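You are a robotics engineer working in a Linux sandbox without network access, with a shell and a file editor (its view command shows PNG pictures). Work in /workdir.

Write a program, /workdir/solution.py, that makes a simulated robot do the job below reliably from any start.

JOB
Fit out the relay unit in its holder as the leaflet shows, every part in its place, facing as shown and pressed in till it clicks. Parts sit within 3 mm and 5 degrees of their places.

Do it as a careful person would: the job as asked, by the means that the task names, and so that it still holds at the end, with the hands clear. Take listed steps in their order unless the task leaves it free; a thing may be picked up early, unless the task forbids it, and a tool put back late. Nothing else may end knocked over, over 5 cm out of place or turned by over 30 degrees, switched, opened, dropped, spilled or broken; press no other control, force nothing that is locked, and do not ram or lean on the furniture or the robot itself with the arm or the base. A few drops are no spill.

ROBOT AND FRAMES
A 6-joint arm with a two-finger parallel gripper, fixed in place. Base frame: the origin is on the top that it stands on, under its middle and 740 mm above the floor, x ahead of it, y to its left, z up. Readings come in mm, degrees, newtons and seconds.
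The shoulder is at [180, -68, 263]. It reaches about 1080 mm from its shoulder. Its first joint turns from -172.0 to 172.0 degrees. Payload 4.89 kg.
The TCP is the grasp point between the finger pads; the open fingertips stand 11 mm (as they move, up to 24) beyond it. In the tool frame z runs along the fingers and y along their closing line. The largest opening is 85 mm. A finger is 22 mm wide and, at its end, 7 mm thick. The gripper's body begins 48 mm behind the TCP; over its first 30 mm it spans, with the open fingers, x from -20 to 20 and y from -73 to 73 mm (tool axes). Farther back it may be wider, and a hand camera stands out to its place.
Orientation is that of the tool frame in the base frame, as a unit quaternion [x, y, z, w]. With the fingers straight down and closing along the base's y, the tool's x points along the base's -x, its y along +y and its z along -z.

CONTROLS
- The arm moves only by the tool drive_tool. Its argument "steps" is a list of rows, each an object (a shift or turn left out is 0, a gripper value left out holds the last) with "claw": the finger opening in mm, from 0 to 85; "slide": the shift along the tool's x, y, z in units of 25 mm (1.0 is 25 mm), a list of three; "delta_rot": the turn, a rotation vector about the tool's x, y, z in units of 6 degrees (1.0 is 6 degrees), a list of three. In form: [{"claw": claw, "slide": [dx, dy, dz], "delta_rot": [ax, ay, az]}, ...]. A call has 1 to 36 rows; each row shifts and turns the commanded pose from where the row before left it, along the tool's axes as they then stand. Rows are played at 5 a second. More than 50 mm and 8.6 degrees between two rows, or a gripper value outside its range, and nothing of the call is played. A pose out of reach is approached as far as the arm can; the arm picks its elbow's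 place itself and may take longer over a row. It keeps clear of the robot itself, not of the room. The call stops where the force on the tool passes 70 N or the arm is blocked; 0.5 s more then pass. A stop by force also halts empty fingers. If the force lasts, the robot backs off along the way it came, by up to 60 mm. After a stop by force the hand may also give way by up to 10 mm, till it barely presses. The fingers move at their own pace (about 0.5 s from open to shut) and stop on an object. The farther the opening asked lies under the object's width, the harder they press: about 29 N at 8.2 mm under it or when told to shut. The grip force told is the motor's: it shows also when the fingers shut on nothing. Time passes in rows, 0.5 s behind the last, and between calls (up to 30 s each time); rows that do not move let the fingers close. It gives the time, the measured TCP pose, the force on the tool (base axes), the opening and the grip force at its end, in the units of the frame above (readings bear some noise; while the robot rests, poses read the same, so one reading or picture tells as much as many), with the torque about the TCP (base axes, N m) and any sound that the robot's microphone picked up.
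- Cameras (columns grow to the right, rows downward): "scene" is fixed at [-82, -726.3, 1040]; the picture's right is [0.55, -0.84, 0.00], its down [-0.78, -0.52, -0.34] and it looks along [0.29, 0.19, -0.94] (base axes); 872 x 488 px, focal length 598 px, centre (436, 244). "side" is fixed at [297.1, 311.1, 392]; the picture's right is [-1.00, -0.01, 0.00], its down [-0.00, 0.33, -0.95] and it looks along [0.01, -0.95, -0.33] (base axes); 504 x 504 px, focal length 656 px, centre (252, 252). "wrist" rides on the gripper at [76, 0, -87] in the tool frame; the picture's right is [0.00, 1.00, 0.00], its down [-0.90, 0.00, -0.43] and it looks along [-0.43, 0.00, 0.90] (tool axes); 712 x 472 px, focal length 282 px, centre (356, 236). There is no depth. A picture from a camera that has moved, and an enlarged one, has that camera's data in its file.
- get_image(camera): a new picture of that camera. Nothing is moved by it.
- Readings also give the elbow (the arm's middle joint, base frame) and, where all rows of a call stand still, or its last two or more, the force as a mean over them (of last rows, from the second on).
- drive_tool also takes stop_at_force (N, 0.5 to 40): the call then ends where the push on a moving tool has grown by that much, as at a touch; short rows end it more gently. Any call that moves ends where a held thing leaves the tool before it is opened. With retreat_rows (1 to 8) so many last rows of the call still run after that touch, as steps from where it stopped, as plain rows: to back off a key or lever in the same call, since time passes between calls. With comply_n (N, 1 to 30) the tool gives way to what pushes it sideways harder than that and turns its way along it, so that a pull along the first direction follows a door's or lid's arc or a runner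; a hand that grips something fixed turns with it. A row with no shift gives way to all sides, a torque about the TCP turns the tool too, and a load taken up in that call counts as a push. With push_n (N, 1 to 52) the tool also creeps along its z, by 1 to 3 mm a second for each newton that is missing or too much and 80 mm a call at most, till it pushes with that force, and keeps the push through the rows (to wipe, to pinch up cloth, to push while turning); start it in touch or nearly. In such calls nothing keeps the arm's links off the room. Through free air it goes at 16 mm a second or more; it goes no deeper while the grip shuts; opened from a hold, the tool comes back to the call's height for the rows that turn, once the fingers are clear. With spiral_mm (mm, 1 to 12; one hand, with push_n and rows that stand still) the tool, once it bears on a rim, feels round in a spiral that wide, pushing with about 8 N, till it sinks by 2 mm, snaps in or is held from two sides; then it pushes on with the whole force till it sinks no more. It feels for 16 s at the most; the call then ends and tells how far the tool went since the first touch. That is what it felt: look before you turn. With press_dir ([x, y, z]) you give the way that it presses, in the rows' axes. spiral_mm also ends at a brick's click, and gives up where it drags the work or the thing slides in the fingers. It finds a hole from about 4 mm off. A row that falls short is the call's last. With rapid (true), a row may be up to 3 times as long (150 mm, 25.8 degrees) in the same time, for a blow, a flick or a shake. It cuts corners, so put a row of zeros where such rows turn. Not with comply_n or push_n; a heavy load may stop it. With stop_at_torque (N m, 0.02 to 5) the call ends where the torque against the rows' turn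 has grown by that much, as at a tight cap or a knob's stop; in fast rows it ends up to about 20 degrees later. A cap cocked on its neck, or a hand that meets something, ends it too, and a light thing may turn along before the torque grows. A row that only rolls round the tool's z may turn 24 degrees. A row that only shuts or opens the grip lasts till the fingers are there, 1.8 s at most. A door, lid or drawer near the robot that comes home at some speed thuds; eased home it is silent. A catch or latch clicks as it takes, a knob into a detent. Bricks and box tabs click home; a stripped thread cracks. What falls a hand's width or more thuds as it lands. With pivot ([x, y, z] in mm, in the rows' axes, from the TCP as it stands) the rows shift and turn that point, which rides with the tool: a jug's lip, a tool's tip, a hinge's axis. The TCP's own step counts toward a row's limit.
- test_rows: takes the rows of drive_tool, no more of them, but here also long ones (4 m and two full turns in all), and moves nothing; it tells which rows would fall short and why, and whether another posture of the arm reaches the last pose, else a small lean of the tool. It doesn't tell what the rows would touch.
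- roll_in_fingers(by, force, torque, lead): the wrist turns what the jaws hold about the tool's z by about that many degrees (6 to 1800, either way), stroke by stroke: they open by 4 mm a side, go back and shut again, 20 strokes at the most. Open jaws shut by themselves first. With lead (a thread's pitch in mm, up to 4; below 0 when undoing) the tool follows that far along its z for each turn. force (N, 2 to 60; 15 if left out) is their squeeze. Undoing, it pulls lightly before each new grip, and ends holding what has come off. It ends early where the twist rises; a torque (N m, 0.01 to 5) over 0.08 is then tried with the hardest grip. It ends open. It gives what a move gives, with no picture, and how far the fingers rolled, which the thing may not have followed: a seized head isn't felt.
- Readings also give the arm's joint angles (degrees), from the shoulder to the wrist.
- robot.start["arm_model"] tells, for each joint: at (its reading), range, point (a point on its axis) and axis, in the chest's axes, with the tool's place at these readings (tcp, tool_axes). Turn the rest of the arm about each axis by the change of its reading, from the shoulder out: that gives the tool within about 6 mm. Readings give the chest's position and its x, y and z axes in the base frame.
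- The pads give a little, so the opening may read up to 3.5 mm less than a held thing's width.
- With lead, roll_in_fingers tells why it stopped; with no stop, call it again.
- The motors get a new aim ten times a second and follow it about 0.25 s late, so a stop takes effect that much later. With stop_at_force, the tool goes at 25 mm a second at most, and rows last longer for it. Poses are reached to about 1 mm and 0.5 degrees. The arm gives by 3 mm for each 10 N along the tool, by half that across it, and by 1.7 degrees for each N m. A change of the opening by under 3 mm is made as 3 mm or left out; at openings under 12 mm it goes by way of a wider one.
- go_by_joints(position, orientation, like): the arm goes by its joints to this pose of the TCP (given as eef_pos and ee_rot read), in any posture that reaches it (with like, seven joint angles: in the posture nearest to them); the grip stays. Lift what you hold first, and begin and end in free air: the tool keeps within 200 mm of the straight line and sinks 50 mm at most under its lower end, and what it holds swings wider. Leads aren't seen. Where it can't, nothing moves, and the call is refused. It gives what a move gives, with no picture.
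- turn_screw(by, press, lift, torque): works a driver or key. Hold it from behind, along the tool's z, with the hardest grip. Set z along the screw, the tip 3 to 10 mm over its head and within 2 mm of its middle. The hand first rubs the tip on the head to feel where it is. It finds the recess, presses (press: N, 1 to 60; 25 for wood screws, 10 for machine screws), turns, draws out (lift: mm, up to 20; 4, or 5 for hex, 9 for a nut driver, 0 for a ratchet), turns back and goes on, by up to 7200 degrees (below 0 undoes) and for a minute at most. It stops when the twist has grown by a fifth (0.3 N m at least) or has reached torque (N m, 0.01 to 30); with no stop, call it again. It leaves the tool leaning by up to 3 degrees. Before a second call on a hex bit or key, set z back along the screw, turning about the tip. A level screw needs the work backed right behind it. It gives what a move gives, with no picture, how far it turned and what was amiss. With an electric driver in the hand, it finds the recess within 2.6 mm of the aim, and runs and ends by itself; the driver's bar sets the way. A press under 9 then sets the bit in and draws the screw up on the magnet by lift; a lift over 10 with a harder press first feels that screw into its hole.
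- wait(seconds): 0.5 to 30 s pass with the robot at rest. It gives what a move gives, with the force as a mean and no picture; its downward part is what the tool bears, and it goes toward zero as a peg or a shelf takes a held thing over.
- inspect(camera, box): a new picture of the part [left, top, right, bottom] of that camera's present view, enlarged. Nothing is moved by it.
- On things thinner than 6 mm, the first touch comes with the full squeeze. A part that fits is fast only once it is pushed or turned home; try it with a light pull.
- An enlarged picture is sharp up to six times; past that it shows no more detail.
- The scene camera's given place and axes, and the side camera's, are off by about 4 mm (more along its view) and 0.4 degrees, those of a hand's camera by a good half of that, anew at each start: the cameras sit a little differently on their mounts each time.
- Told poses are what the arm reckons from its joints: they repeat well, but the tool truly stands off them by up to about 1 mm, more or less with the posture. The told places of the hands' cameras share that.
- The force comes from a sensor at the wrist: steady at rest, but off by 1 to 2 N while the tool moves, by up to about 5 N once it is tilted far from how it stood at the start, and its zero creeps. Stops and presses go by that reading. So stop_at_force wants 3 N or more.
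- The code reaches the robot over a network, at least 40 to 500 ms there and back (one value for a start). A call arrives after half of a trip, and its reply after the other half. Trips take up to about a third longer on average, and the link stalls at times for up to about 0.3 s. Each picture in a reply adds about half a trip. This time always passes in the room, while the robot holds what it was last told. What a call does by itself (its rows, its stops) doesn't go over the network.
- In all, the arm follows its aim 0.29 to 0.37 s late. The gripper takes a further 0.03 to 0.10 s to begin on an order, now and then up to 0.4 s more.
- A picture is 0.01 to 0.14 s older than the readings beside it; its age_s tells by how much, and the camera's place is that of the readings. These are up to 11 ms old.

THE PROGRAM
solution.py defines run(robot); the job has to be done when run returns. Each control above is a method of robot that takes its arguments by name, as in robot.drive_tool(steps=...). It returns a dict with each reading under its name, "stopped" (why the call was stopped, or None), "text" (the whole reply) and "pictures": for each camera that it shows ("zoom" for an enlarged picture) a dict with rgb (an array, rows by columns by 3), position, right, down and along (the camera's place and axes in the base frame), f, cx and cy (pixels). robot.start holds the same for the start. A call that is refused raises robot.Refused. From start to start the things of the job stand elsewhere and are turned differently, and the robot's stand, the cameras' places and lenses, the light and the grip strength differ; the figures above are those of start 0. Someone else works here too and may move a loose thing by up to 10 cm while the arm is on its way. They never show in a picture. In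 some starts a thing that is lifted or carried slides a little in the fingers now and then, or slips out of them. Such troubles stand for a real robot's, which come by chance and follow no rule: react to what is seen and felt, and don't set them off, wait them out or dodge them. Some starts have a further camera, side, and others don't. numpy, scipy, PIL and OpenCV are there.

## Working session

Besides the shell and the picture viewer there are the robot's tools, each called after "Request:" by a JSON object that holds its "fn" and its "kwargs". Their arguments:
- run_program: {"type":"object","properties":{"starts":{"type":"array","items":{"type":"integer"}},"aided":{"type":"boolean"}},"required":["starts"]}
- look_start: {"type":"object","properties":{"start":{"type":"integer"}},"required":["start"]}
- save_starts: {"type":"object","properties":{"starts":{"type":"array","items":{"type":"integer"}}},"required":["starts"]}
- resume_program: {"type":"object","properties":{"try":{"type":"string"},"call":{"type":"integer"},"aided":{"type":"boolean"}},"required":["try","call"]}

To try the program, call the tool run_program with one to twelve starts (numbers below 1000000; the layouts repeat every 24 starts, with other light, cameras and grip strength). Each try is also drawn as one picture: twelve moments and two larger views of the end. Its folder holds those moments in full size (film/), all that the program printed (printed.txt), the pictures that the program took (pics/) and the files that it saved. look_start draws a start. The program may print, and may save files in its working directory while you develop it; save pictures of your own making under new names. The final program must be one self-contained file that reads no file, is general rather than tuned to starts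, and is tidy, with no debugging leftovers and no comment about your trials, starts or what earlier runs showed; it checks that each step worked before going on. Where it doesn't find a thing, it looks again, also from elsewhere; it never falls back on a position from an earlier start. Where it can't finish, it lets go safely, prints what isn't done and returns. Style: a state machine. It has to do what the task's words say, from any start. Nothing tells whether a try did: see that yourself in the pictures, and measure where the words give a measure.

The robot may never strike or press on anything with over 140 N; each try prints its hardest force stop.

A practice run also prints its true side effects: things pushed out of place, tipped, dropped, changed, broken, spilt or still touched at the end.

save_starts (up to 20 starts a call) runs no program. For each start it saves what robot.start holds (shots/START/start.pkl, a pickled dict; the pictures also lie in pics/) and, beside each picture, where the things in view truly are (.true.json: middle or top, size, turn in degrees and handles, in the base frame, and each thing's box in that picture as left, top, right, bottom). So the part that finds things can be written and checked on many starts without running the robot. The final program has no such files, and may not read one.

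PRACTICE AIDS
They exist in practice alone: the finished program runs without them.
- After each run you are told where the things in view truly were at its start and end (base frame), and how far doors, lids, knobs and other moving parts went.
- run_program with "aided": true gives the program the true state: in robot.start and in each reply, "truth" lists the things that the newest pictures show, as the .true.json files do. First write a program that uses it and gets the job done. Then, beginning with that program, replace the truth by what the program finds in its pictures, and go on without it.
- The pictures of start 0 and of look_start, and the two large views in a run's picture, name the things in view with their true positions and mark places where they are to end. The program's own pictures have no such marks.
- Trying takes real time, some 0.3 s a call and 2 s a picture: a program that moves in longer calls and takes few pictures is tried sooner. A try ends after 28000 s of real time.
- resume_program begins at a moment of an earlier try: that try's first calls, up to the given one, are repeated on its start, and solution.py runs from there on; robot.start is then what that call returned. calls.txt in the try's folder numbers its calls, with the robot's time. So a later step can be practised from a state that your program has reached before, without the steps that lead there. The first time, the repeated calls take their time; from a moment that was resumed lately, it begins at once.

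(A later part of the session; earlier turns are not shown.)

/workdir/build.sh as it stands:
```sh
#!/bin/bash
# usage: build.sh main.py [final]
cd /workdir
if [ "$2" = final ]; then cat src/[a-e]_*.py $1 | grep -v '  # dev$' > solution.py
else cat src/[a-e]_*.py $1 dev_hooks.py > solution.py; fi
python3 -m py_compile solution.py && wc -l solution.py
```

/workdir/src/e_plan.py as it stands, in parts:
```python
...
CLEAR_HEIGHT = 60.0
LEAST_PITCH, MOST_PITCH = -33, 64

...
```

```bash
cd /workdir && cat dev_hooks.py && cat t63.py && cat brief.sh && cat chk.py
```

```text
# ---- development hooks ----
import pickle as _pickle, time as _time
np.set_printoptions(precision=2, suppress=True, linewidth=200)
_LOG = []
_TRACE = open('trace.txt', 'w')
_print = print


def _say(*a):
    _print(*a, file=_TRACE, flush=True)


def print(*a):
    _print(*a)
    _say(*a)


def _short(place):
    return np.r_[place[:3, 3], turn_of(place)].round(2)


class _Spy:
    def __init__(self, robot):
        self._robot, self.start, self.Refused, self.n = robot, robot.start, robot.Refused, 0

    def __getattr__(self, name):
        def call(**kw):
            t = _time.time()
            self.n += 1
            if self.n > _MAXCALLS:
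                raise _Enough()
            reply = getattr(self._robot, name)(**kw)
            rest = {k: (np.round(v, 2).tolist() if k != 'steps' and not isinstance(v, str) else v) for k, v in kw.items() if k != 'steps'}
            extra = [l[:90] for l in reply['text'].split('\n') if l.split(':')[0] not in ('joints allow a turn about the tool\'s z of', 't', 'eef_pos', 'ee_rot', 'force', 'wrist_torque', 'opening', 'gripper_force', 'joint angles', 'elbow', 'chest position', 'chest axes', 'mean force')]
            if name in ('inspect', 'get_image'):
                p = list(reply['pictures'].values())[0]
                _LOG.append({k: v for k, v in p.items() if k != 'rgb'} | {'png': cv2.imencode('.jpg', p['rgb'][:, :, ::-1], [cv2.IMWRITE_JPEG_QUALITY, 97, cv2.IMWRITE_JPEG_SAMPLING_FACTOR, cv2.IMWRITE_JPEG_SAMPLING_FACTOR_444])[1], 'call': self.n, 'camera': kw['camera'], 'truth': reply.get('truth')})
                _say(f'    [{self.n}] pic {len(_LOG) - 1} {kw["camera"]} f{p["f"]:.0f} ({_time.time() - t:.1f}s)')
            else:
                _say(f'    [{self.n}] {name} {len(kw.get("steps", ()))} {rest or ""} t{reply.get("t")} p{reply.get("eef_pos")} F{reply.get("force")} op{reply.get("opening")}/{reply.get("gripper_force")} {" | ".join(extra)[:300]} ({_time.time() - t:.1f}s)')
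            self.truth = reply.get('truth', getattr(self, 'truth', None))
            return reply
        return call


def _dump(b):
    return dict(board=b.board, trays=b.trays, leaflet=b.leaflet, stands=b.stands, bare=b.bare_spot, fitted=[s.name for s in b.fitted], parts=[(p.kind.name, p.place) for p in b.parts])


def _tag(**kw):
    _LOG[-1].update(kw)


_NDROPS, _MAXCALLS = 0, 10000
_DROPS, _RESUME, _FIRST, _UPTO, _SEED, _WHERE = [], None, None, 13, 0, None


class _Enough(Exception):
    pass


def _mishap(job):
    """Practice only: lets the part fall on purpose, to try the recovery."""
    if job.step.name in _DROPS:
        _DROPS.remove(job.step.name)
        rng = np.random.default_rng([_SEED, len(job.fitted), int(abs(job.robot.start['eef_pos'][0]) * 10)])
        start, end = job.arm.place @ job.in_hand, job.move.goal
        spot, height, lean = start[:3, 3] + rng.uniform(0, 1) * (end - start)[:3, 3] + rng.normal(0, 15, 3), rng.uniform(60, 80), rng.uniform(-25, 45)
        if _WHERE:
            spot, height, lean = _WHERE(job, rng)
        tool = job.arm.place @ pose(axes=turn((0, lean, 0)))
        tool = shifted(tool, spot * (1, 1, 0) - (tool @ job.in_hand)[:3, 3] - 50 * UP)
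        tool = job.raised(tool, height)
        _say('MISHAP', _short(tool @ job.in_hand), lean)
        if not job.passable(*job.route(tool)):
            return
        job.arm.move(*job.route(tool))
        job.arm.grip(job.move.width + 10)
        job.arm.move(job.raised(job.arm.place, 90))
        job.arm.grip(0)
        job.check_grip()


_run, _step_done = run, Job.step_done


def _done(job):
    state = _step_done(job)
    if len(job.fitted) >= _UPTO and state is not State.LEAVE:
        raise _Enough()
    return state


Job.step_done = _done


def run(robot):
    try:
        spy = _Spy(robot)
        if _NDROPS:
            _DROPS[:] = np.random.default_rng([_SEED, int(robot.start['pictures']['scene']['rgb'].sum())]).choice([s.name for s in STEPS], _NDROPS, replace=False).tolist()
            _say('drops', _DROPS)
        if _FIRST:
            STEPS.sort(key=lambda step: step.name not in _FIRST)
        if _RESUME:
            spy.start = _pickle.load(open(f'/workdir/shots/{_RESUME[0] % 24}/start.pkl', 'rb')) | {k: v for k, v in robot.start.items() if k != 'pictures'}
            spy.start['pictures'] = spy.get_image(camera='wrist')['pictures']
            job = Job(spy)
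            job.fitted += STEPS[:_RESUME[1]]
            job.arm.move(job.raised(job.arm.place, 100))
            job.run()
        else:
            _run(spy)
    except _Enough:
        pass
    finally:
        _pickle.dump(_LOG, open('log.pkl', 'wb'))
from t50 import *
import lib
from multiprocessing import Pool
lib._say=lambda *a:None
b0,st,L=bench_at('039_start207',52)
def one(a):
    most,lean,name=a; lib.MOST_PITCH=most; b=b0
    part=b.loose(st.kind)[0]; part=Part(part.kind,part.place@flat_pose(0,0,0,180)); part.facing_known=True
    b=copy(b); b.parts=[p for p in b.parts if p.kind is not st.kind]+[part]
    if name=='F1': b.fitted=b.fitted[:-1]
    s=[s for s in STEPS if s.name==name][0]
    H=halts(b,st.kind)+([b.bare_spot@flat_pose(0,0,0,yaw)@pose(axes=turn((-lean,0,0))) for yaw in range(0,360,45)] if lean is not None else [])
    p=Planner(b,part,b.board@s.seat,H)
    return a,[(int(m.ends[1]),round(pitch_of(m.pick)),round(pitch_of(m.put)),round(heading(m.pick[:3,1])-90),m.tool[:3,3].round(1).tolist(),m.pick_opening) for m in p.best_chain()]
if __name__=='__main__':
    for r in Pool(2).map(one,[(64,None,'F1'),(66,None,'F1'),(66,None,'F2'),(71,None,'F2'),(64,2.9,'F2'),(64,3.5,'F2'),(66,5,'F2'),(69,8,'F2')],1): print(r)
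#!/bin/bash
# brief.sh run [from-pattern]: the trace without robot calls
grep -v '^    \[[0-9]*\] \(drive\|test\)\|^>> \(APPROACH\|GRASP\|ALIGN\|PRESS\|RELEASE\|CARRY\)\|^board\|^found\|^stand\|^push 15\|^plan' runs/$1/trace.txt | sed 's/  */ /g; s/array(//g; s/ \[[0-9]*\] pic \([0-9]*\) wrist.*/#\1/' | awk '/^#/{printf "%s ",$0;next}{print}' | cut -c1-${2:-170}
import ast,re,collections
src=open('solution.py').read(); t=ast.parse(src)
names=collections.Counter(re.findall(r'[A-Za-z_]\w*',re.sub(r'""".*?"""|#[^\n]*','',src,flags=re.S)))
states={s.lower() for s in re.findall(r'^    (\w+) = auto',src,flags=re.M)}
print('once:',[n for n in ast.walk(t) if 0],sorted({x for n in ast.walk(t) for x in ([n.name] if isinstance(n,(ast.FunctionDef,ast.ClassDef)) else [n.id] if isinstance(n,ast.Name) and isinstance(n.ctx,ast.Store) else [n.attr] if isinstance(n,ast.Attribute) and isinstance(n.ctx,ast.Store) else [a.name for a in n.names] if isinstance(n,ast.ImportFrom) else []) if names[x]==1 and x not in states}))
for f in ast.walk(t):
    if isinstance(f,ast.FunctionDef):
        st={n.id for n in ast.walk(f) if isinstance(n,ast.Name) and isinstance(n.ctx,ast.Store)}|{a.arg for a in f.args.args}
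        ld={n.id for n in ast.walk(f) if isinstance(n,ast.Name) and isinstance(n.ctx,ast.Load)}
        if st-ld-{'_','self'}: print('unused in',f.name,st-ld-{'_','self'})
print('long',[(i+1,len(l)) for i,l in enumerate(src.split('\n')) if len(l)>125])
print(re.findall(r'\b_[a-zA-Z]\w*',src), [l for l in src.split('\n') if re.search(r'\b(trial|practice|truth|dev|debug)\b',l)])
```

```bash
cd /workdir && cat src/d_arm.py && cat src/b_things.py
```

```text
# --------------------------------------------------------------------------------------
# The arm
# --------------------------------------------------------------------------------------

ROW_SHIFT, ROW_TURN, ROWS_A_CALL = 25.0, 6.0, 36
STILL = {"slide": [0.0, 0.0, 0.0]}
FINGERS_DOWN = np.diag([-1.0, 1.0, -1.0])


class Trouble(Exception):
    """Something went otherwise than meant; the state machine decides what follows."""


def tool_axes(yaw, pitch=0.0):
    """Fingers down, the camera on the side opposite to the heading yaw, and raised by pitch."""
    return turn((0, 0, yaw)) @ FINGERS_DOWN @ turn((0, pitch, 0))


def viewpoint(target, yaw, pitch, distance):
    """The tool pose from which the hand camera sees the target, clear of the fingers."""
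    axes = tool_axes(yaw, pitch) @ CAMERA_ON_TOOL[:3, :3]
    sight = axes @ turn((14, 0, 0))[:, 2]
    return pose(np.asarray(target) - distance * sight, axes) @ inverse(CAMERA_ON_TOOL)


def row_between(start, end):
    step = inverse(start) @ end
    return {"slide": (step[:3, 3] / ROW_SHIFT).tolist(), "delta_rot": (turn_of(step) / ROW_TURN).tolist()}


def rows_along(poses):
    return [row_between(a, b) for a, b in zip(poses, poses[1:])]


class Links:
    """The arm's measures, from its model: enough to tell its posture for a pose of the tool."""

    def __init__(self, start):
        model = start["arm_model"]
        points, axes = np.array(model["point"]), unit(model["axis"])
        across = axes[1]
        flat = points - np.outer(points @ across, across)
        self.shoulder = carry(pose(start["chest position"], np.array(start["chest axes"]).T), points[0])
        self.upper, self.lower = np.linalg.norm(flat[3] - flat[1]), np.linalg.norm(flat[4] - flat[3])
        self.aside = (np.array(model["tcp"]) - points[0]) @ across
        self.wrist = abs((points[6] - points[4]) @ axes[5])
        self.hand = (np.array(model["tcp"]) - points[5]) @ axes[6]

    def centre(self, place):
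        return place[:3, 3] - self.hand * place[:3, 2]

    def swung(self, place, angle):
        return pose(self.shoulder) @ flat_pose(0, 0, 0, angle) @ pose(-self.shoulder) @ place

    def swing(self, point):
        """The first joint's angle that brings the arm's plane to the point."""
        offset = point - self.shoulder
        return heading(offset) - np.degrees(np.arcsin(min(1.0, self.aside / np.hypot(*offset[:2]))))

    def posture(self, place):
        """The elbow's bend and the last joint's angle, and the middles of the two wrist joints."""
        centre = self.centre(place)
        across = turn((0, 0, self.swing(centre) + 90))[:, 0]
        inward = unit(np.cross(across, place[:3, 2]))
        joint = centre + self.wrist * inward
        span = np.linalg.norm(joint - self.aside * across - self.shoulder)
        bend = (span ** 2 - self.upper ** 2 - self.lower ** 2) / (2 * self.upper * self.lower)
        twist = heading((inward @ place[:3, 0], -inward @ place[:3, 1]))
        return np.degrees(np.arccos(np.clip(bend, -1, 1))), twist, centre, joint

    def strain(self, place):
        """Zero for an easy pose, more towards the arm's limits, and infinite beyond them."""
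        bend, twist, centre, joint = self.posture(place)
        if not 12 < bend < 158 or abs(twist) > 168 or min(centre[2], joint[2]) < 105:
            return np.inf
        return max(0.0, 28 - bend) / 8 + max(0.0, bend - 148) / 5

    def path(self, start, end, step=45.0, turn_step=8.0):
        """Poses from start to end that swing round the shoulder and never wind up the wrist."""
        def split(place):
            centre = self.centre(place)
            offset, swing = centre - self.shoulder, self.swing(centre)
            yaw = swing - wrapped(swing - heading(place[:3, 1]) + 90)
            tilt = turn_of(tool_axes(yaw).T @ place[:3, :3])
            return np.r_[heading(offset), np.hypot(*offset[:2]), place[2, 3], yaw, tilt]

        def join(values):
            bearing, radius, height, yaw, *tilt = values
            axes = tool_axes(yaw) @ turn(tilt)
            x, y, _ = self.shoulder + turn((0, 0, bearing)) @ (radius, 0, 0) + self.hand * axes[:, 2]
            return pose((x, y, height), axes)

        ends = split(start), split(end)
        fine = [join(values) for values in np.linspace(*ends, 9)]
        length, angle = 8 * np.max([apart(a, b) for a, b in zip(fine, fine[1:])], axis=0)
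        return [join(values) for values in np.linspace(*ends, 2 + int(max(length / step, angle / turn_step)))]


class Arm:
    """The robot, with poses in the frame in which the hand camera's places are told."""

    def __init__(self, robot):
        self.robot, self.links = robot, Links(robot.start)
        picture = robot.start["pictures"]["wrist"]
        self.lens = picture["f"], np.array([picture["cx"], picture["cy"]]), np.array(picture["rgb"].shape[1::-1])
        self.mount, self.cast, self.clicks, self.idle_force = np.eye(4), None, 0, 0.0
        self.offsets = [self.tool_of(picture)[:3, 3] - robot.start["eef_pos"]]
        self.note(robot.start)

    @staticmethod
    def tool_of(picture):
        return camera_pose(picture) @ inverse(CAMERA_ON_TOOL)

    def note(self, reply):
        self.reply, self.opening = reply, reply["opening"]
        self.clicks += any(sound in str(reply.get("heard")) for sound in ("snap", "click"))
        self.place = pose(reply["eef_pos"] + np.mean(self.offsets, axis=0),
                          Rotation.from_quat(reply["ee_rot"]).as_matrix())
        return reply

    @property
    def knocked(self):
        """Whether the last move ran into something."""
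        return any(words in str(self.reply["stopped"]) for words in ("passed its limit", "blocked"))

    @property
    def touched(self):
        """Whether the last move ended at a touch."""
        return "as much as was asked" in str(self.reply["stopped"])

    def drive(self, rows, **options):
        """Plays the rows; tells whether all of them were played."""
        for first in range(0, len(rows), ROWS_A_CALL):
            reply = self.note(self.robot.drive_tool(steps=rows[first:first + ROWS_A_CALL], **options))
            if reply["stopped"] or "out of reach" in reply["text"]:
                return False
        return True

    def move(self, *stations, opening=None, step=45.0, **options):
        """Goes by way of the stations; tells whether the last one was reached."""
        rows = []
        for start, end in zip((self.place, *stations), stations):
            if max(apart(start, end)) > 0.01:
                rows += rows_along(self.links.path(start, end, step)) + [STILL]
        if opening is not None:
            rows[:1] = [dict(*rows[:1], claw=float(opening))]
        played = self.drive(rows, **options)
        if played and not self.is_at(stations[-1], 2.5):
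            played = self.drive(rows_along(self.links.path(self.place, stations[-1], step)) + [STILL], **options)
        return played and self.is_at(stations[-1], 4.0)

    def is_at(self, target, within):
        distance, angle = apart(self.place, target)
        return distance < within and angle < 0.8 * within

    def way(self, stations):
        """A few poses along the way through the stations."""
        poses = [self.place]
        for station in stations:
            poses += self.links.path(poses[-1], station, 90.0, 30.0)[1:]
        return poses

    def can_go(self, poses):
        """Asks whether the arm can pass these poses without meeting itself."""
        try:
            return not self.robot.test_rows(steps=rows_along(poses)).get("would fall short")
        except self.robot.Refused:
            return False

    def settle(self, target, within=0.5):
        """Takes out what is left between the tool and the target."""
        for _ in range(2):
            if self.is_at(target, within) or not self.move(target):
                break

    def grip(self, opening):
        self.drive([{"claw": float(opening)}, STILL, STILL])

    def touch(self, target, force, step=1.2):
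        """Goes gently from free air towards the target; tells whether it met something."""
        self.idle_force = self.reply["force"][2]
        self.move(target, step=step, stop_at_force=force)
        return self.touched

    def push(self, force, rows=(STILL,) * 5, **options):
        """Presses straight down through the rows."""
        self.drive(list(rows), push_n=float(np.clip(force + self.idle_force, 1, 52)), press_dir=(-self.place[2, :3]).tolist(), **options)

    def look(self, points=None, blockers=()):
        """A picture from the hand camera, enlarged so that it just holds the points."""
        focal, centre, size = self.lens
        if points is None:
            reply = self.robot.get_image(camera="wrist")
        else:
            local = carry(inverse(self.place @ CAMERA_ON_TOOL @ self.mount), points)
            pixels = np.clip(local[:, :2] / np.maximum(local[:, 2:], 1.0) * focal + centre, 0, size)
            low, high = pixels.min(axis=0), pixels.max(axis=0)
            half = size / 2 * np.clip(np.max((high - low) / size), 1 / 6, 1.0)
            middle = np.clip((low + high) / 2, half, size - half)
            box = [int(round(side)) for side in np.r_[middle - half, middle + half]]
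            reply = self.robot.inspect(camera="wrist", box=box)
        picture = reply["pictures"]["wrist" if points is None else "zoom"]
        self.place = self.tool_of(picture)
        self.offsets.append(self.place[:3, 3] - self.reply["eef_pos"])
        hand = self.place, hand_shape(round(self.opening))
        return View(picture, self.mount, self.cast, [hand, *blockers])


# --------------------------------------------------------------------------------------
# The parts, the board and the order of the leaflet
# A part's frame stands under its foot; x runs along the board, y to the board's rear.
# --------------------------------------------------------------------------------------

TRAY_FLOOR = 4.0
BOARD_TOP = 19.5
SOCKET_FLOOR = 20.75
SOCKET_RIM = 27.0
RAIL_TOP = 31.0


class Kind:
    """A kind of part. body, and foot if given, are boxes (x, y, z ranges) that the jaws may take
    it by, period is the turn about z after which its outline repeats, and rack the height of
    what it stands in. rests are the ways in which it can lie on a floor, and flips the half
    turns that leave its body where it is."""

    def __init__(self, name, shape, body, period=360, rack=0.0, foot=None):
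        self.name, self.shape, self.rack, self.is_round = name, shape, rack, period < 90
        body, sole = np.array(body, float), shape.corners[shape.corners[:, 2] == 0]
        column = np.c_[np.maximum(sole.min(axis=0), body[:, 0]), np.minimum(sole.max(axis=0), body[:, 1])]
        column[2] = 0, body[2, 1]
        self.grips = [(0, body), (1, body), (2, column)] + ([] if foot is None else [(1, np.array(foot))])
        self.top, core = np.r_[body[:2].mean(axis=1), body[2, 1]], pose(body.mean(axis=1))
        self.flips = [core @ pose(axes=turn(180 * axis)) @ inverse(core) for axis in np.eye(3)]
        self.spins = [flat_pose(0, 0, 0, angle) for angle in range(0, 360, period)]
        self.upright, self.rests = pose(rack * UP), []
        for rest in resting_poses(shape):
            rest = min((rest @ spin for spin in self.spins), key=lambda same: round(abs(same[2, 0]), 2))
            if all(rest[2, :3] @ other[2, :3] < 0.99 for other in self.rests):
                self.rests.append(rest)

    def turned_like(self, place, other):
        """Of the places that look the same as this one, that which is turned most like the other."""
        return max((place @ spin for spin in self.spins), key=lambda same: np.sum(same[:3, :3] * other[:3, :3]))

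    def handiest(self, place, board):
        """Of the places that look the same as this one, that with its front up, or else facing as the board does."""
        return max((place @ spin for spin in self.spins), key=lambda same: same[:3, 1] @ (board[:3, 1] - 5 * UP))


def relay(paint):
    shape = Shape([Solid(keyed(12.7, 29, 4), 0, 6.2, "black"),
                   Solid(rectangle(12.6, 25, 0, -2), 6.2, 26.5, paint, 0.8),
                   Solid(rectangle(10.1, 5.7, 0, -11.1), 26.5, 27, "white")])
    return Kind(paint + " relay", shape, [(-6.3, 6.3), (-14.5, 10.5), (6.2, 26.5)])


def block(name, width, poles, paint):
    places = (np.arange(poles) - (poles - 1) / 2) * 7.6
    holes = [front_mark(rectangle(4.6, 6.2, x, 13.7), -7.46, "black") for x in places]
    screws = [top_mark(circle(4.0, x, 1.3, 12), 23.9, "steel") for x in places]
    shape = Shape([Solid(keyed(width, 10.8, 3.9), 0, 6.5, paint),
                   Solid(rectangle(width - 0.2, 14.9), 6.5, 23.6, paint, 0.8)], holes + screws)
    return Kind(name, shape, [(0.1 - width / 2, width / 2 - 0.1), (-7.45, 7.45), (6.5, 23.6)])


def fuse(paint):
    blades = [Solid(rectangle(5.2, 0.8, x), 0, 6.5, "steel", faint=True) for x in (-4.6, 4.6)]
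    shape = Shape([Solid(rectangle(19, 5.4), 6.5, 19, paint, 0.8)] + blades, spacing=0.5)
    return Kind(paint + " fuse", shape, [(-9.5, 9.5), (-2.7, 2.7), (6.5, 19)], 180, 3.0)


def processor():
    shape = Shape([Solid(keyed(36, 10, 4), 0, 6.9, "black"),
                   Solid(rectangle(43.8, 23.9), 6.9, 8.4, "blue", 0.2),
                   Solid(rectangle(30.9, 21, -4.4), 8.4, 17.1, "steel", 0.8),
                   Solid(rectangle(5.3, 7.9, 17.2), 8.4, 10.5, "black", 0.6)])
    return Kind("processor module", shape, [(-19.85, 11.05), (-10.5, 10.5), (8.4, 17.1)], foot=[(-14, 14), (-5, 5), (0, 6.9)])


def buzzer():
    shape = Shape([Solid(circle(15.8, corners=12), 0, 6.5, "black"),
                   Solid(circle(23), 6.5, 17.75, "cream"),
                   Solid(circle(23), 17.75, 18.75, "cream", top_outline=circle(21))],
                  [top_mark(circle(3.7, corners=12), 18.75, "black")])
    return Kind("buzzer", shape, [(-11.5, 11.5), (-11.5, 11.5), (6.5, 17.75)], 2)


def heat_sink():
    fins = [Solid(rectangle(1.5, 24.1, (i - 3.5) * 4.06), 8.3, 26.2, "grey", 0.3) for i in range(8)]
    shape = Shape([Solid(rectangle(26, 18), 0, 5, "grey"),
                   Solid(rectangle(29.8, 24.1), 5, 8.3, "grey", 0.3)] + fins)
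    return Kind("heat sink", shape, [(-15, 15), (-12, 12), (5, 26.2)], 180)


def guard():
    inside = [Mark(np.c_[rectangle(128.5, 40.8), np.full(4, 16.3 + side * z)], side * UP, "tinted", faint=True)
              for side, z in product((1, -1), (-16.3, 14.3))]
    shape = Shape([Solid(rectangle(132.5, 44.8), 0, 32.6, "tinted", 0.3)], inside, spacing=2.0)
    return Kind("relay guard", shape, [(-66.25, 66.25), (-22.4, 22.4), (0, 32.6)], 180)


ORANGE_RELAY, BLUE_RELAY = relay("orange"), relay("blue")
TERMINAL, SUPPLY = block("terminal block", 31, 4, "green"), block("supply block", 17, 2, "grey")
YELLOW_FUSE, RED_FUSE = fuse("yellow"), fuse("red")
PROCESSOR, BUZZER, HEAT_SINK, GUARD = processor(), buzzer(), heat_sink(), guard()


class Step:
    """One part of the leaflet: its kind, its seat in the board's frame, and how deep that lies in its socket."""

    def __init__(self, name, kind, x, y, z=SOCKET_FLOOR, mouth=SOCKET_RIM):
        self.name, self.kind, self.seat, self.depth = name, kind, pose((x, y, z)), mouth - z


STEPS = [Step("K1", ORANGE_RELAY, -80, 37), Step("K2", BLUE_RELAY, -48, 37),
         Step("K3", BLUE_RELAY, -16, 37), Step("K4", ORANGE_RELAY, 16, 37),
         Step("U1", PROCESSOR, -64, -10),
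         Step("F1", YELLOW_FUSE, -2, -9), Step("F2", RED_FUSE, 34, -9),
         Step("B1", BUZZER, 82, -9), Step("U2", HEAT_SINK, 76, 37),
         Step("X1", TERMINAL, -75, -46), Step("X2", TERMINAL, -20, -46), Step("X3", SUPPLY, 60, -46),
         Step("rails", GUARD, -32, 37, BOARD_TOP, RAIL_TOP)]


def board_sockets():
    sockets = [(keyed(18.5, 34.7, 5.7, x, 37), SOCKET_RIM, "white") for x in (-80, -48, -16, 16)]
    sockets += [(keyed(41.7, 15.7, 5.7, -64, -10), SOCKET_RIM, "white"),
                (rectangle(31.8, 23.7, 76, 37), 25.5, "white"),
                (circle(22, 82, -9, 12), 26.55, "white"),
                (keyed(22.7, 16.7, 5.7, 60, -46), SOCKET_RIM, "white")]
    sockets += [(keyed(36.7, 16.7, 5.7, x, -46), SOCKET_RIM, "green") for x in (-75, -20)]
    sockets += [(rectangle(20, 6.9, x, -9), SOCKET_RIM, "black") for x in (-2, 34)]
    solids = [Solid(outline, BOARD_TOP, top, paint) for outline, top, paint in sockets]
    for x in (-92.75, 28.75):
        solids += [Solid(rectangle(4.6, 39.2, x, 37), BOARD_TOP, 28, "black"),
                   Solid(rectangle(4.6, 39.2, x, 37), 28, RAIL_TOP, "black", top_outline=rectangle(2, 36, x, 37))]
    return solids


BOARD = Shape(board_sockets(), spacing=1.5)
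BOARD_SLAB = Shape([Solid(rectangle(212, 121), 0, BOARD_TOP, "green")], spacing=3.0, faces=False)
BOARD_AFAR = Shape(board_sockets() + BOARD_SLAB.solids + [Solid(rectangle(228, 140), 0, BOARD_TOP - 0.2, "steel")], spacing=3.0)
BOARD_BODY = Shape(board_sockets() + [Solid(rectangle(233, 142), 0, BOARD_TOP - 0.2, "steel"),
                                      Solid(rectangle(250, 161), 0, 8, "steel")], spacing=3.0, faces=False)
TRAY_AFAR = Shape([Solid(rectangle(200, 250), 0, 12, "white")], spacing=6.0)
TRAY = Shape([Solid(rectangle(200, 250), 0, TRAY_FLOOR, "white")]
             + [Solid(rectangle(6, 250, x), 0, 12, "white") for x in (-97, 97)]
             + [Solid(rectangle(200, 6, 0, y), 0, 12, "white") for y in (-122, 122)], spacing=4.0, faces=False)
FUSE_STAND = Shape([Solid(rectangle(83.5, 27.7), 0, 3.2, "black", 0.5)]
                   + [Solid(rectangle(25.2, 12, x), 3.2, 9.6, "black") for x in (-25, 25)], spacing=1.5)
LEAFLET_FOOT = Shape([Solid(rectangle(420, 14, 0, 7), 0, 3, "white")], spacing=2.0)
LEAFLET = Shape([Solid(rectangle(450, 210, 0, 101), 0, 275, "white", top_outline=rectangle(470, 50, 0, 145))],
                spacing=10.0, faces=False)


# --------------------------------------------------------------------------------------
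# The hand, in the tool frame
# --------------------------------------------------------------------------------------

CAMERA_ON_TOOL = pose((75.67, 0.06, -86.94), turn((0, -25.5, 0)) @ turn((0, 0, 90)))
WIDEST = 85


def fingertip(opening):
    """How far the fingertips stand beyond the TCP."""
    return np.sqrt(57.5 ** 2 - (opening / 2 - 5.6) ** 2) - 33.0


@lru_cache(maxsize=None)
def hand_shape(opening):
    tip, half = fingertip(opening), opening / 2
    solids = [Solid(rectangle(40, 146), -78, -54, "black"), Solid(circle(86, corners=8), -200, -72, "black"),
              Solid(rectangle(76, 50, 63), -112, -62, "black"), Solid(rectangle(24, 36, -42), -120, -78, "black")]
    for side in (-1, 1):
        def section(width, inner, outer):
            return rectangle(width, outer - inner, 0, side * (inner + outer) / 2)
        solids += [Solid(section(22, half, half + 7.5), tip - 37.5, tip, "black"),
                   Solid(section(16, half + 7, half + 14), tip - 37.5, tip - 11, "black"),
                   Solid(section(40, min(half, 16), 73), -54, tip - 37.5, "black",
                         top_outline=section(38, half + 2, half + 24))]
    return Shape(solids, spacing=3.0)
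```

```bash
cd /workdir && mkdir -p old/v39 && cp -r src main.py old/v39/ && sed -i 's/^LEAST_PITCH, MOST_PITCH = -33, 64/LEAST_PITCH, MOST_PITCH = -33, 66/' src/e_plan.py && ./build.sh main.py && cat >> solution.py <<'EOF'

_DROPS=['F1','F2']; _FIRST=['K1','K2','K3','K4','U1','F1','F2']; _UPTO=7; _SEED=5; _MAXCALLS=480
EOF
cat t50.py
```

```text
2046 solution.py
from lib import *
import lib, sys
lib._say=lambda *a: print('   ',*a)
K={k.name:k for k in {s.kind for s in STEPS}}
def bench_at(r,i):
    L=load(r); s=int(r.split('start')[1])%24
    links=Links(pickle.load(open(f'shots/{s}/start.pkl','rb')))
    z=[z for z in L[:i+1] if z.get('bench')][-1]; d=z['bench']
    b=Bench(links,d['board'],d['trays'],d['leaflet'],[s for s in STEPS if s.name in d['fitted']])
    b.stands=d['stands']; b.parts=[Part(K[n],p) for n,p in d['parts']]; b.bare_spot=b.board@pose((0,-170,0))
    return b,[s for s in STEPS if s.name==z['step']][0],L
def halts(b,kind): return [b.bare_spot@flat_pose(0,0,0,yaw)@r for r in kind.rests for yaw in range(0,360,45)]
if __name__=='__main__':
    b,st,L=bench_at(sys.argv[1],int(sys.argv[2]))
    part=b.loose(st.kind)[0]; print(short(part.place),[carry(inverse(t),part.middle) for t in b.trays])
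    t=time.time(); p=Planner(b,part,b.board@st.seat,halts(b,st.kind)); print(time.time()-t,np.isfinite(p.costs).sum(axis=1))
    for m in p.best_chain(): print(m.ends,round(pitch_of(m.pick)),round(pitch_of(m.put)),m.width,m.tool[:3,3])
    t=time.time(); d=list(islice(p.drags(),20)); print('drags',len(d),[(round(pitch_of(s)),e) for s,e in d[:7:3]],round(time.time()-t))
```

Request:
{"fn": "run_program", "kwargs": {"starts": [100,105,110,115], "aided": true}}

```text
start 100: the program ran to its end; ended at 354 s after 179 calls; force stops 0; side effects: none; picture: runs/040_start100/film.png
truly, at the start (base frame, mm): power relay middle [169.0, -339.0, 18.0], turned -70.0 degrees; power relay middle [147.0, -252.0, 18.0], turned -86.0 degrees; power relay middle [237.0, -322.0, 18.0], turned -62.0 degrees; power relay middle [215.0, -235.0, 18.0], turned -81.0 degrees; blade fuse middle [116.0, -836.0, 17.0], turned -74.0 degrees; blade fuse middle [130.0, -885.0, 17.0], turned -74.0 degrees; terminal block middle [167.0, -802.0, 16.0], turned -66.0 degrees; terminal block middle [191.0, -888.0, 16.0], turned -80.0 degrees; supply block middle [220.0, -787.0, 16.0], turned -82.0 degrees; processor module middle [243.0, -869.0, 13.0], turned -69.0 degrees; heat sink middle [270.0, -773.0, 17.0], turned -62.0 degrees; buzzer middle [293.0, -855.0, 14.0], turned -74.0 degrees; relay guard middle [301.0, -260.0, 21.0], turned -74.0 degrees; relay unit middle [273.0, -550.0, 18.0], turned -90.0 degrees; relay kit tray middle [231.0, -277.0, 6.0], turned -76.0 degrees; leaflet middle [580.0, -605.0, 133.0], turned -89.0 degrees
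truly, at the end (base frame, mm): power relay middle [309.0, -470.0, 35.0], turned -90.0 degrees; power relay middle [309.0, -534.0, 34.0], turned -90.0 degrees; power relay middle [309.0, -502.0, 34.0], turned -90.0 degrees; power relay middle [309.0, -567.0, 34.0], turned -90.0 degrees; blade fuse middle [116.0, -836.0, 17.0], turned -74.0 degrees; blade fuse middle [276.0, -569.0, 22.0], turned -118.0 degrees; terminal block middle [167.0, -802.0, 16.0], turned -66.0 degrees; terminal block middle [191.0, -888.0, 16.0], turned -80.0 degrees; supply block middle [220.0, -787.0, 16.0], turned -82.0 degrees; processor module middle [262.0, -487.0, 29.0], turned -90.0 degrees; heat sink middle [270.0, -773.0, 17.0], turned -62.0 degrees; buzzer middle [293.0, -855.0, 14.0], turned -74.0 degrees; relay guard middle [301.0, -260.0, 21.0], turned -74.0 degrees; relay unit middle [273.0, -550.0, 18.0], turned -90.0 degrees; leaflet middle [580.0, -605.0, 133.0], turned -89.0 degrees; relay kit tray middle [231.0, -277.0, 6.0], turned -76.0 degrees
Trouble in CARRY: the yellow fuse slipped from the fingers
Trouble in DRAG: no way to get at the yellow fuse
Trouble in DRAG: no way to get at the yellow fuse
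Trouble in DRAG: no way to get at the yellow fuse
Not done: yellow fuse at F1, red fuse at F2, buzzer at B1, heat sink at U2, terminal block at X1, terminal block at X2, supply block at X3, relay guard at rails

start 105: the program ran to its end; ended at 416 s after 216 calls; force stops 0; side effects: none; picture: runs/040_start105/film.png
truly, at the start (base frame, mm): power relay middle [169.0, -335.0, 18.0], turned -74.0 degrees; power relay middle [153.0, -246.0, 18.0], turned -90.0 degrees; power relay middle [238.0, -322.0, 18.0], turned -66.0 degrees; power relay middle [222.0, -233.0, 18.0], turned -85.0 degrees; blade fuse middle [221.0, -815.0, 17.0], turned -108.0 degrees; blade fuse middle [205.0, -862.0, 17.0], turned -108.0 degrees; terminal block middle [282.0, -814.0, 16.0], turned -100.0 degrees; terminal block middle [254.0, -899.0, 16.0], turned -114.0 degrees; supply block middle [334.0, -831.0, 16.0], turned -116.0 degrees; processor module middle [308.0, -912.0, 13.0], turned -103.0 degrees; heat sink middle [383.0, -847.0, 17.0], turned -96.0 degrees; buzzer middle [357.0, -928.0, 14.0], turned -108.0 degrees; relay guard middle [305.0, -264.0, 21.0], turned -78.0 degrees; fuse stand middle [213.0, -838.0, 9.0], turned -108.0 degrees
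truly, at the end (base frame, mm): power relay middle [309.0, -470.0, 34.0], turned -90.0 degrees; power relay middle [309.0, -534.0, 34.0], turned -90.0 degrees; power relay middle [309.0, -502.0, 34.0], turned -90.0 degrees; power relay middle [309.0, -566.0, 34.0], turned -90.0 degrees; blade fuse middle [263.0, -584.0, 30.0], turned -90.0 degrees; blade fuse middle [263.0, -549.0, 30.0], turned -90.0 degrees; terminal block middle [283.0, -813.0, 16.0], turned -100.0 degrees; terminal block middle [254.0, -898.0, 16.0], turned -115.0 degrees; supply block middle [335.0, -831.0, 16.0], turned -117.0 degrees; processor module middle [262.0, -486.0, 29.0], turned -90.0 degrees; heat sink middle [384.0, -847.0, 17.0], turned -97.0 degrees; buzzer middle [357.0, -928.0, 14.0], turned -109.0 degrees; relay guard middle [305.0, -264.0, 21.0], turned -78.0 degrees; relay unit middle [273.0, -550.0, 18.0], turned -90.0 degrees; fuse stand middle [214.0, -837.0, 9.0], turned -108.0 degrees; small parts tray middle [289.0, -863.0, 6.0], turned -109.0 degrees
Trouble in CARRY: the red fuse slipped from the fingers

start 110: the program ran to its end; ended at 414 s after 213 calls; force stops 0; side effects: none; picture: runs/040_start110/film.png
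truly, at the start (base frame, mm): power relay middle [219.0, -356.0, 18.0], turned -61.0 degrees; power relay middle [185.0, -272.0, 18.0], turned -77.0 degrees; power relay middle [284.0, -329.0, 18.0], turned -53.0 degrees; power relay middle [249.0, -246.0, 18.0], turned -72.0 degrees; blade fuse middle [117.0, -871.0, 17.0], turned -100.0 degrees; blade fuse middle [108.0, -920.0, 17.0], turned -100.0 degrees; terminal block middle [178.0, -862.0, 16.0], turned -92.0 degrees; terminal block middle [162.0, -950.0, 16.0], turned -106.0 degrees; supply block middle [232.0, -872.0, 16.0], turned -108.0 degrees; processor module middle [217.0, -955.0, 13.0], turned -95.0 degrees; heat sink middle [283.0, -881.0, 17.0], turned -88.0 degrees; buzzer middle [268.0, -964.0, 14.0], turned -100.0 degrees; relay guard middle [338.0, -258.0, 21.0], turned -65.0 degrees; relay unit middle [273.0, -600.0, 18.0], turned -90.0 degrees; relay kit tray middle [271.0, -285.0, 6.0], turned -67.0 degrees
truly, at the end (base frame, mm): power relay middle [309.0, -520.0, 34.0], turned -91.0 degrees; power relay middle [309.0, -584.0, 34.0], turned -90.0 degrees; power relay middle [309.0, -552.0, 34.0], turned -90.0 degrees; power relay middle [309.0, -616.0, 34.0], turned -90.0 degrees; blade fuse middle [263.0, -634.0, 30.0], turned -90.0 degrees; blade fuse middle [263.0, -598.0, 30.0], turned -90.0 degrees; terminal block middle [178.0, -862.0, 16.0], turned -92.0 degrees; terminal block middle [162.0, -950.0, 16.0], turned -106.0 degrees; supply block middle [232.0, -872.0, 16.0], turned -108.0 degrees; processor module middle [262.0, -536.0, 30.0], turned -89.0 degrees; heat sink middle [283.0, -881.0, 17.0], turned -88.0 degrees; buzzer middle [268.0, -964.0, 14.0], turned -100.0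 degrees; relay guard middle [338.0, -258.0, 21.0], turned -65.0 degrees; relay unit middle [273.0, -600.0, 18.0], turned -90.0 degrees; leaflet middle [513.0, -674.0, 133.0], turned -80.0 degrees; small parts tray middle [191.0, -910.0, 6.0], turned -100.0 degrees
Trouble in CARRY: the yellow fuse slipped from the fingers

start 115: the program ran to its end; ended at 472 s after 267 calls; force stops 0; side effects: none; picture: runs/040_start115/film.png
truly, at the start (base frame, mm): power relay middle [164.0, -269.0, 18.0], turned -102.0 degrees; power relay middle [192.0, -183.0, 18.0], turned -118.0 degrees; power relay middle [230.0, -291.0, 18.0], turned -94.0 degrees; power relay middle [258.0, -205.0, 18.0], turned -113.0 degrees; blade fuse middle [110.0, -855.0, 17.0], turned -74.0 degrees; blade fuse middle [124.0, -903.0, 17.0], turned -74.0 degrees; terminal block middle [161.0, -820.0, 16.0], turned -66.0 degrees; terminal block middle [185.0, -907.0, 16.0], turned -80.0 degrees; supply block middle [214.0, -805.0, 16.0], turned -82.0 degrees; processor module middle [236.0, -887.0, 13.0], turned -69.0 degrees; heat sink middle [264.0, -791.0, 17.0], turned -62.0 degrees; buzzer middle [287.0, -873.0, 14.0], turned -74.0 degrees; relay guard middle [317.0, -272.0, 21.0], turned -106.0 degrees
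truly, at the end (base frame, mm): power relay middle [309.0, -470.0, 34.0], turned -90.0 degrees; power relay middle [309.0, -534.0, 34.0], turned -90.0 degrees; power relay middle [309.0, -502.0, 34.0], turned -90.0 degrees; power relay middle [309.0, -566.0, 34.0], turned -90.0 degrees; blade fuse middle [263.0, -584.0, 30.0], turned -90.0 degrees; blade fuse middle [263.0, -548.0, 30.0], turned -91.0 degrees; terminal block middle [161.0, -820.0, 16.0], turned -66.0 degrees; terminal block middle [185.0, -907.0, 16.0], turned -80.0 degrees; supply block middle [213.0, -804.0, 16.0], turned -82.0 degrees; processor module middle [262.0, -486.0, 29.0], turned -91.0 degrees; heat sink middle [264.0, -791.0, 17.0], turned -62.0 degrees; buzzer middle [287.0, -873.0, 14.0], turned -74.0 degrees; relay guard middle [317.0, -272.0, 21.0], turned -106.0 degrees; relay unit middle [273.0, -550.0, 18.0], turned -90.0 degrees; small parts tray middle [194.0, -857.0, 6.0], turned -74.0 degrees; leaflet middle [564.0, -488.0, 133.0], turned -89.0 degrees
Trouble in CARRY: the yellow fuse slipped from the fingers
Trouble in CARRY: the red fuse slipped from the fingers
```

```bash
cd /workdir && for s in 100 105 110 115; do echo "=== $s"; ./brief.sh 040_start$s 150 | awk '/MISHAP/{p=1} p' | head -70; done
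```

```text
=== 100
MISHAP [ 277.48 -558.57 70.11 -0.19 -0.21 -74.57] -0.33612248357216146
Trouble in CARRY: the yellow fuse slipped from the fingers
>> RECOVER F1
>> CHOOSE F1
>> SEARCH F1
#38 search [(0.94, [ 275., -569., 29.])), (0.94, [ 275., -569., 29.])), (0.94, [ 275., -568., 29.])), (0.94, [ 275., -568., 29.])), (0.71, [ 279., -56
#39 #40 #41 close 0.87 [ 283.09 -573.71 22.62 55.14 -90.67 -88.3 ] [-0.01 1. -0.03] 19.283623405966374
>> CHOOSE F1
>> FIND_ROOM F1
#42 clutter 0.26203597
>> CHOOSE F1
>> DRAG F1
Trouble in DRAG: no way to get at the yellow fuse
>> RECOVER F1
>> CHOOSE F1
>> SEARCH F1
#43 search [(0.98, [ 275., -569., 29.])), (0.98, [ 275., -569., 29.])), (0.98, [ 275., -569., 29.])), (0.98, [ 275., -569., 29.])), (0.66, [ 276., -57
#44 #45 #46 close 0.9 [ 283.22 -573.45 22.44 -81.77 -49.25 48.06] [-0. -1. -0.03] 19.158644803007782
>> CHOOSE F1
>> DRAG F1
Trouble in DRAG: no way to get at the yellow fuse
>> RECOVER F1
>> CHOOSE F1
>> SEARCH F1
#47 search [(0.98, [ 275., -568., 29.])), (0.98, [ 275., -568., 29.])), (0.98, [ 275., -568., 29.])), (0.98, [ 275., -568., 29.])), (0.75, [ 272., -56
#48 #49 #50 close 0.87 [ 283.3 -573.37 22.47 -82.74 -48.56 48.73] [-0.02 -1. -0.04] 18.875257125121735
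>> CHOOSE F1
>> DRAG F1
Trouble in DRAG: no way to get at the yellow fuse
>> LEAVE F1
Not done: yellow fuse at F1, red fuse at F2, buzzer at B1, heat sink at U2, terminal block at X1, terminal block at X2, supply block at X3, relay guar
=== 105
MISHAP [ 200.99 -772.2 75.19 31.43 23.08 -104.58] 33.703873848984735
#38 held 0.84 [-0.1 0.1 -0.4] [-0. -0.5 0.1]
#39 held 0.85 [-0.1 0.1 -0.5] [-0. -0.6 0.1]
touch [ 0.51 0.18 8. -0.25 0.04 0.08]
#40 seated 0.87 [-0.29 0.15 0.03 0.65 -0.11 0.24]
>> CHOOSE F2
>> READ_RATING F2
#41 hover 0.85 [ 0.44 0.18 -0.36 -0.2 -0. 1.38]
nought 1
>> CHOOSE F2
grasp red fuse [ 219.65 -813.57 6.67 0.16 -0.05 -107.79] pitch 0 0 yaw -108 w 5.4 z [-0. 0. 33.34] last True goal up [-0. 0. 1.] chain 1
#42 hover 0.89 [-0.19 0.09 0.11 -0.07 -0. 0.21]
#43 at 0.89 [ 0.02 0.04 -0.02 -0. -0.02 -0.19] tool off [ 0.17 -0.35 0.2 -0.24 -0.17 -0.48]
MISHAP [ 253.86 -662.42 76.39 -1.06 -0.85 -107.73] -1.1312065468952
Trouble in CARRY: the red fuse slipped from the fingers
>> RECOVER F2
>> CHOOSE F2
>> SEARCH F2
#44 search [(0.79, [ 236., -770., 6.])), (0.77, [ 236., -770., 6.])), (0.77, [ 236., -770., 6.])), (0.77, [ 236., -770., 6.])), (0.55, [ 239., -762., 
#45 #46 #47 close 0.9 [ 229.23 -763.83 6.73 84.09 39.8 40.19] [ 0.01 1. -0.01] 3.787429348259869
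>> CHOOSE F2
>> FIND_ROOM F2
#48 clutter 0.41012335
>> CHOOSE F2
grasp red fuse [ 229.23 -763.83 6.73 -46.05 97.29 -96.07] pitch 0 0 yaw -39 w 19.0 z [ 0. -24.6 18.75] last False goal up [-0. -1. -0.] chain 2
#49 hover 0.96 [ 0.24 0.38 0.51 0. -0.37 0.01]
#50 at 0.97 [ 0.08 0. 0.05 0.02 0.26 -0.01] tool off [ 0.57 -0.52 2.57 0.49 0.1 -0.27]
>> SET_DOWN F2
#51 held 0.99 [ 0.1 -0.7 0.2] [ 0. 0.8 -0.4]
down [ 0.33 0.43 -0.52 -0.34 0.01 0.29]
>> CHOOSE F2
>> READ_RATING F2
#52 hover 0.8 [-0.08 0.15 -1.29 0.2 0.38 0.06]
nought 1
>> CHOOSE F2
grasp red fuse [ 101.16 -537.87 2.61 -0.48 -126.94 127.33] pitch 60 -30 yaw -90 w 19.0 z [ 0. -20.07 29.52] last True goal up [-0. 0. 1.] chain 1
#53 hover 0.93 [ 0.7 0.07 0.26 -0.04 -0.08 0.01]
#54 at 0.75 [-0.12 -0.11 0.07 -0.02 -0.08 -0. ] tool off [-0.5 -0.27 0.07 -0.25 0.01 -0.22]
#55 held 0.99 [-0.1 -0.2 0.2] [ 0.1 -1.8 0.2]
#56 held 0.98 [-0.1 -0.1 0.2] [ 0.1 -2.5 0.2]
touch [-0.12 0.57 5.69 0.15 0.15 -0.28]
#57 seated 0.93 [-0. -0.23 -0.64 -1.07 -0.1 -0.11]
=== 110
MISHAP [ 255.76 -600.38 72.57 39. 32.38 -94.34] 44.769192824732215
Trouble in CARRY: the yellow fuse slipped from the fingers
>> RECOVER F1
>> CHOOSE F1
>> SEARCH F1
#38 search [(0.85, [ 251., -630., 36.])), (0.85, [ 251., -630., 36.])), (0.84, [ 251., -630., 36.])), (0.84, [ 251., -630., 36.])), (0.83, [ 252., -62
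#39 #40 #41 close 0.86 [ 253.16 -615.26 28.46 76.98 63.9 -76.95] [-1. 0. 0.] 18.962715500521174
>> CHOOSE F1
>> FIND_ROOM F1
#42 clutter 0.28477642
>> CHOOSE F1
grasp yellow fuse [ 253.16 -615.26 28.46 76.98 63.9 -76.95] pitch 0 0 yaw -101 w 5.4 z [-25.93 0. 12.75] last False goal up [-1. 0. 0.] chain 2
#43 hover 0.95 [-0.01 -0.23 0.46 -0.32 0.1 -0.06]
#44 at 0.94 [0.01 0.11 0.09 0.05 0.02 0.02] tool off [-0.36 -0.78 -0.31 -0.06 0.5 0.01]
>> SET_DOWN F1
#45 held 0.98 [ 0.1 -0.6 -0.4] [ 0.2 0.9 -0.4]
down [ 0.66 0.29 -0.02 -0.1 0.01 0.13]
>> CHOOSE F1
>> READ_RATING F1
#46 hover 0.91 [ 0.13 0.48 -0.28 1.01 -0.08 -0. ]
nought 1
>> CHOOSE F1
grasp yellow fuse [ 103.32 -591.31 9.57 69.97 68.7 -70.06] pitch 65 -25 yaw -91 w 5.4 z [-13.43 0. 34.46] last True goal up [0. 0. 1.] chain 1
#47 hover 0.69 [ 0.05 -0.2 -0.08 -0.98 -0.04 -0.09]
#48 at 0.52 [ 0.01 -0.17 -0.15 -1.31 -0.02 -0.21] tool off [ 0.38 -0.68 -0.31 -1.05 0.09 0.3 ]
#49 held 0.99 [0.1 0.1 0. ] [-0.1 0.4 -0.1]
#50 held 0.95 [0. 0.1 0. ] [-0.1 0.2 -0. ]
touch [ 0.04 0.38 5.5 0.48 0.01 -0.02]
#51 seated 0.98 [-0.07 0.18 -0.46 0.62 -0.75 -0.29]
>> CHOOSE F2
>> READ_RATING F2
#52 hover 0.84 [ 0.1 -0.29 -0.09 -0.16 0.04 -0.44]
nought 1
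>> CHOOSE F2
grasp red fuse [ 117.24 -872.43 7.11 0.21 0.04 -100.17] pitch 0 0 yaw -100 w 5.4 z [-0. 0. 33.34] last True goal up [0. 0. 1.] chain 1
#53 hover 0.9 [-0.2 -0.04 0.07 -0.03 -0.01 -0.13]
#54 at 0.88 [ 0.09 0.07 -0.02 -0.11 -0.01 -0.3 ] tool off [-0.39 -0.34 0.02 0.14 0.23 0.13]
MISHAP [ 150.13 -852.65 65.98 38.47 31.88 -95.15] 43.949756983461796
#55 held 0.99 [-0. -0.2 -0.1] [ 0.1 -0.4 -0.2]
#56 held 1.0 [-0. -0.3 -0.1] [ 0.1 -0.4 -0.2]
touch [ 0.3 -0.03 5.93 -0.21 0.12 0.25]
#57 seated 1.0 [-0.06 0. 0.08 -0.43 0.22 -0.33]
=== 115
MISHAP [ 203.75 -767.42 73.28 -4.47 -6.18 -74.14] -6.928615948960584
Trouble in CARRY: the yellow fuse slipped from the fingers
>> RECOVER F1
>> CHOOSE F1
>> SEARCH F1
#38 search [(0.68, [ 184., -705., 7.])), (0.68, [ 184., -705., 7.])), (0.68, [ 178., -702., 7.])), (0.68, [ 178., -702., 7.])), (0.45, [ 189., -710., 
#39 #40 #41 close 0.8 [ 168.33 -696.4 4.41 70.8 59.44 36.2 ] [-0.29 0.96 -0.01] -1.0458221714655522
>> CHOOSE F1
>> FIND_ROOM F1
#42 clutter 0.38617906
>> CHOOSE F1
grasp yellow fuse [ 168.33 -696.4 4.41 -70.16 83.57 -99.59] pitch 17 0 yaw 63 w 19.0 z [ 6. -22.99 9.5 ] last False goal up [-0. -1. 0.] chain 2
#43 hover 0.92 [-0.02 0.35 0.19 -0.07 0.28 -0.1 ]
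#44 at 0.89 [-0.27 -0.09 -0.3 0. 0.03 0.09] tool off [-0.28 -0.19 -0.05 -0.02 0.08 -0.23]
>> SET_DOWN F1
#45 held 0.89 [ 0.1 0. -0.1] [-0.1 1.2 -0.4]
down [ 0.54 -3.99 0.34 0.2 0.08 -0.04]
>> CHOOSE F1
>> READ_RATING F1
#46 hover 0.9 [ 1.24 0.12 -0.37 0.18 -0.09 0.1 ]
nought 1
>> CHOOSE F1
grasp yellow fuse [ 100.89 -539.81 2.61 0.16 126.81 -127.42] pitch 60 -30 yaw -90 w 19.0 z [ 0. -20.07 29.52] last True goal up [0. 0. 1.] chain 1
#47 hover 0.98 [-0.28 -0.14 -0.17 -0.04 -0.09 -0. ]
#48 at 0.76 [ 0. -0. 0.06 -0.03 -0.05 -0. ] tool off [-0.96 0.72 0.46 0.21 0. -0.16]
#49 held 0.98 [-0. 0.7 0.2] [-0.4 -1.2 -0.9]
#50 held 0.95 [-0.1 0.7 0.2] [-0.4 -1.6 -0.5]
touch [-0.02 0.12 5.86 0.12 -0.11 0.14]
#51 seated 0.89 [-0.02 -0.32 0.27 0.34 -0.16 -0.28]
>> CHOOSE F2
>> READ_RATING F2
#52 hover 0.86 [-0.98 0.38 -0.12 -0.2 0.05 0.09]
nought 1
>> CHOOSE F2
grasp red fuse [ 110.03 -854.31 6.97 0.09 0.07 -74.31] pitch 0 0 yaw -74 w 5.4 z [-0. 0. 33.34] last True goal up [0. 0. 1.] chain 1
#53 hover 0.89 [ 0.32 -0.11 0.29 0.02 -0. 0.24]
#54 at 0.87 [-0.13 -0.09 -0.02 0.01 0. 0.08] tool off [ 0.03 0.49 0.6 -0.09 -0.04 0.13]
MISHAP [ 232.56 -629.71 78.79 26.64 35.5 -70.48] 41.3535326741966
Trouble in CARRY: the red fuse slipped from the fingers
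>> RECOVER F2
>> CHOOSE F2
>> SEARCH F2
#55 search [(0.6, [ 213., -716., 7.])), (0.59, [ 213., -716., 7.])), (0.58, [ 213., -717., 6.])), (0.58, [ 213., -716., 7.])), (0.5, [ 221., -706., 30
#56 #57 #58 close 0.79 [ 205.93 -724.66 3.97 38.86 107.3 102.88] [ 0.01 1. -0.05] 0.2952514578858034
>> CHOOSE F2
grasp red fuse [ 205.93 -724.66 3.97 -88.44 32.03 -29.65] pitch 3 0 yaw 51 w 19.0 z [ 0. -23.85 12.75] last False goal up [-0. -1. 0.] chain 2
#59 hover 0.88 [-0.2 0.3 0.36 -0.06 -0.05 -0.03]
#60 at 0.89 [-0.04 0.06 -0.04 -0.02 -0.36 -0.03] tool off [-0.13 0.03 1.64 0.06 -0.32 0.4 ]
>> SET_DOWN F2
#61 held 0.99 [0. 0.3 0.4] [ 0.1 0. -0.2]
down [-0.19 -0.36 0.71 0.27 0.09 -0.04]
>> CHOOSE F2
>> READ_RATING F2
#62 hover 0.81 [0.01 0.14 0.05 0.2 0.83 0.11]
nought 1
>> CHOOSE F2
grasp red fuse [ 102.12 -540.23 2.59 -1.18 -126.66 127.31] pitch 60 -30 yaw -91 w 19.0 z [ 0. -20.07 29.52] last True goal up [0. 0. 1.] chain 1
#63 hover 0.92 [-0.46 0.1 -0.04 -0.05 -0.37 0. ]
#64 at 0.74 [ 0.17 -0.03 -0.07 -0.03 0.14 -0. ] tool off [-0.83 0.59 0.34 0.33 0.23 -0.03]
#65 held 0.98 [0.1 0.6 0. ] [-0.3 0.7 -0.2]
#66 held 0.99 [-0. 0.6 0.3] [-0.3 -1.6 -0.2]
touch [ 0.13 0.13 5.53 -0.31 0.08 0.15]
#67 seated 0.91 [ 0.17 -0.28 -0.63 -0.86 -0.05 -0.13]
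```

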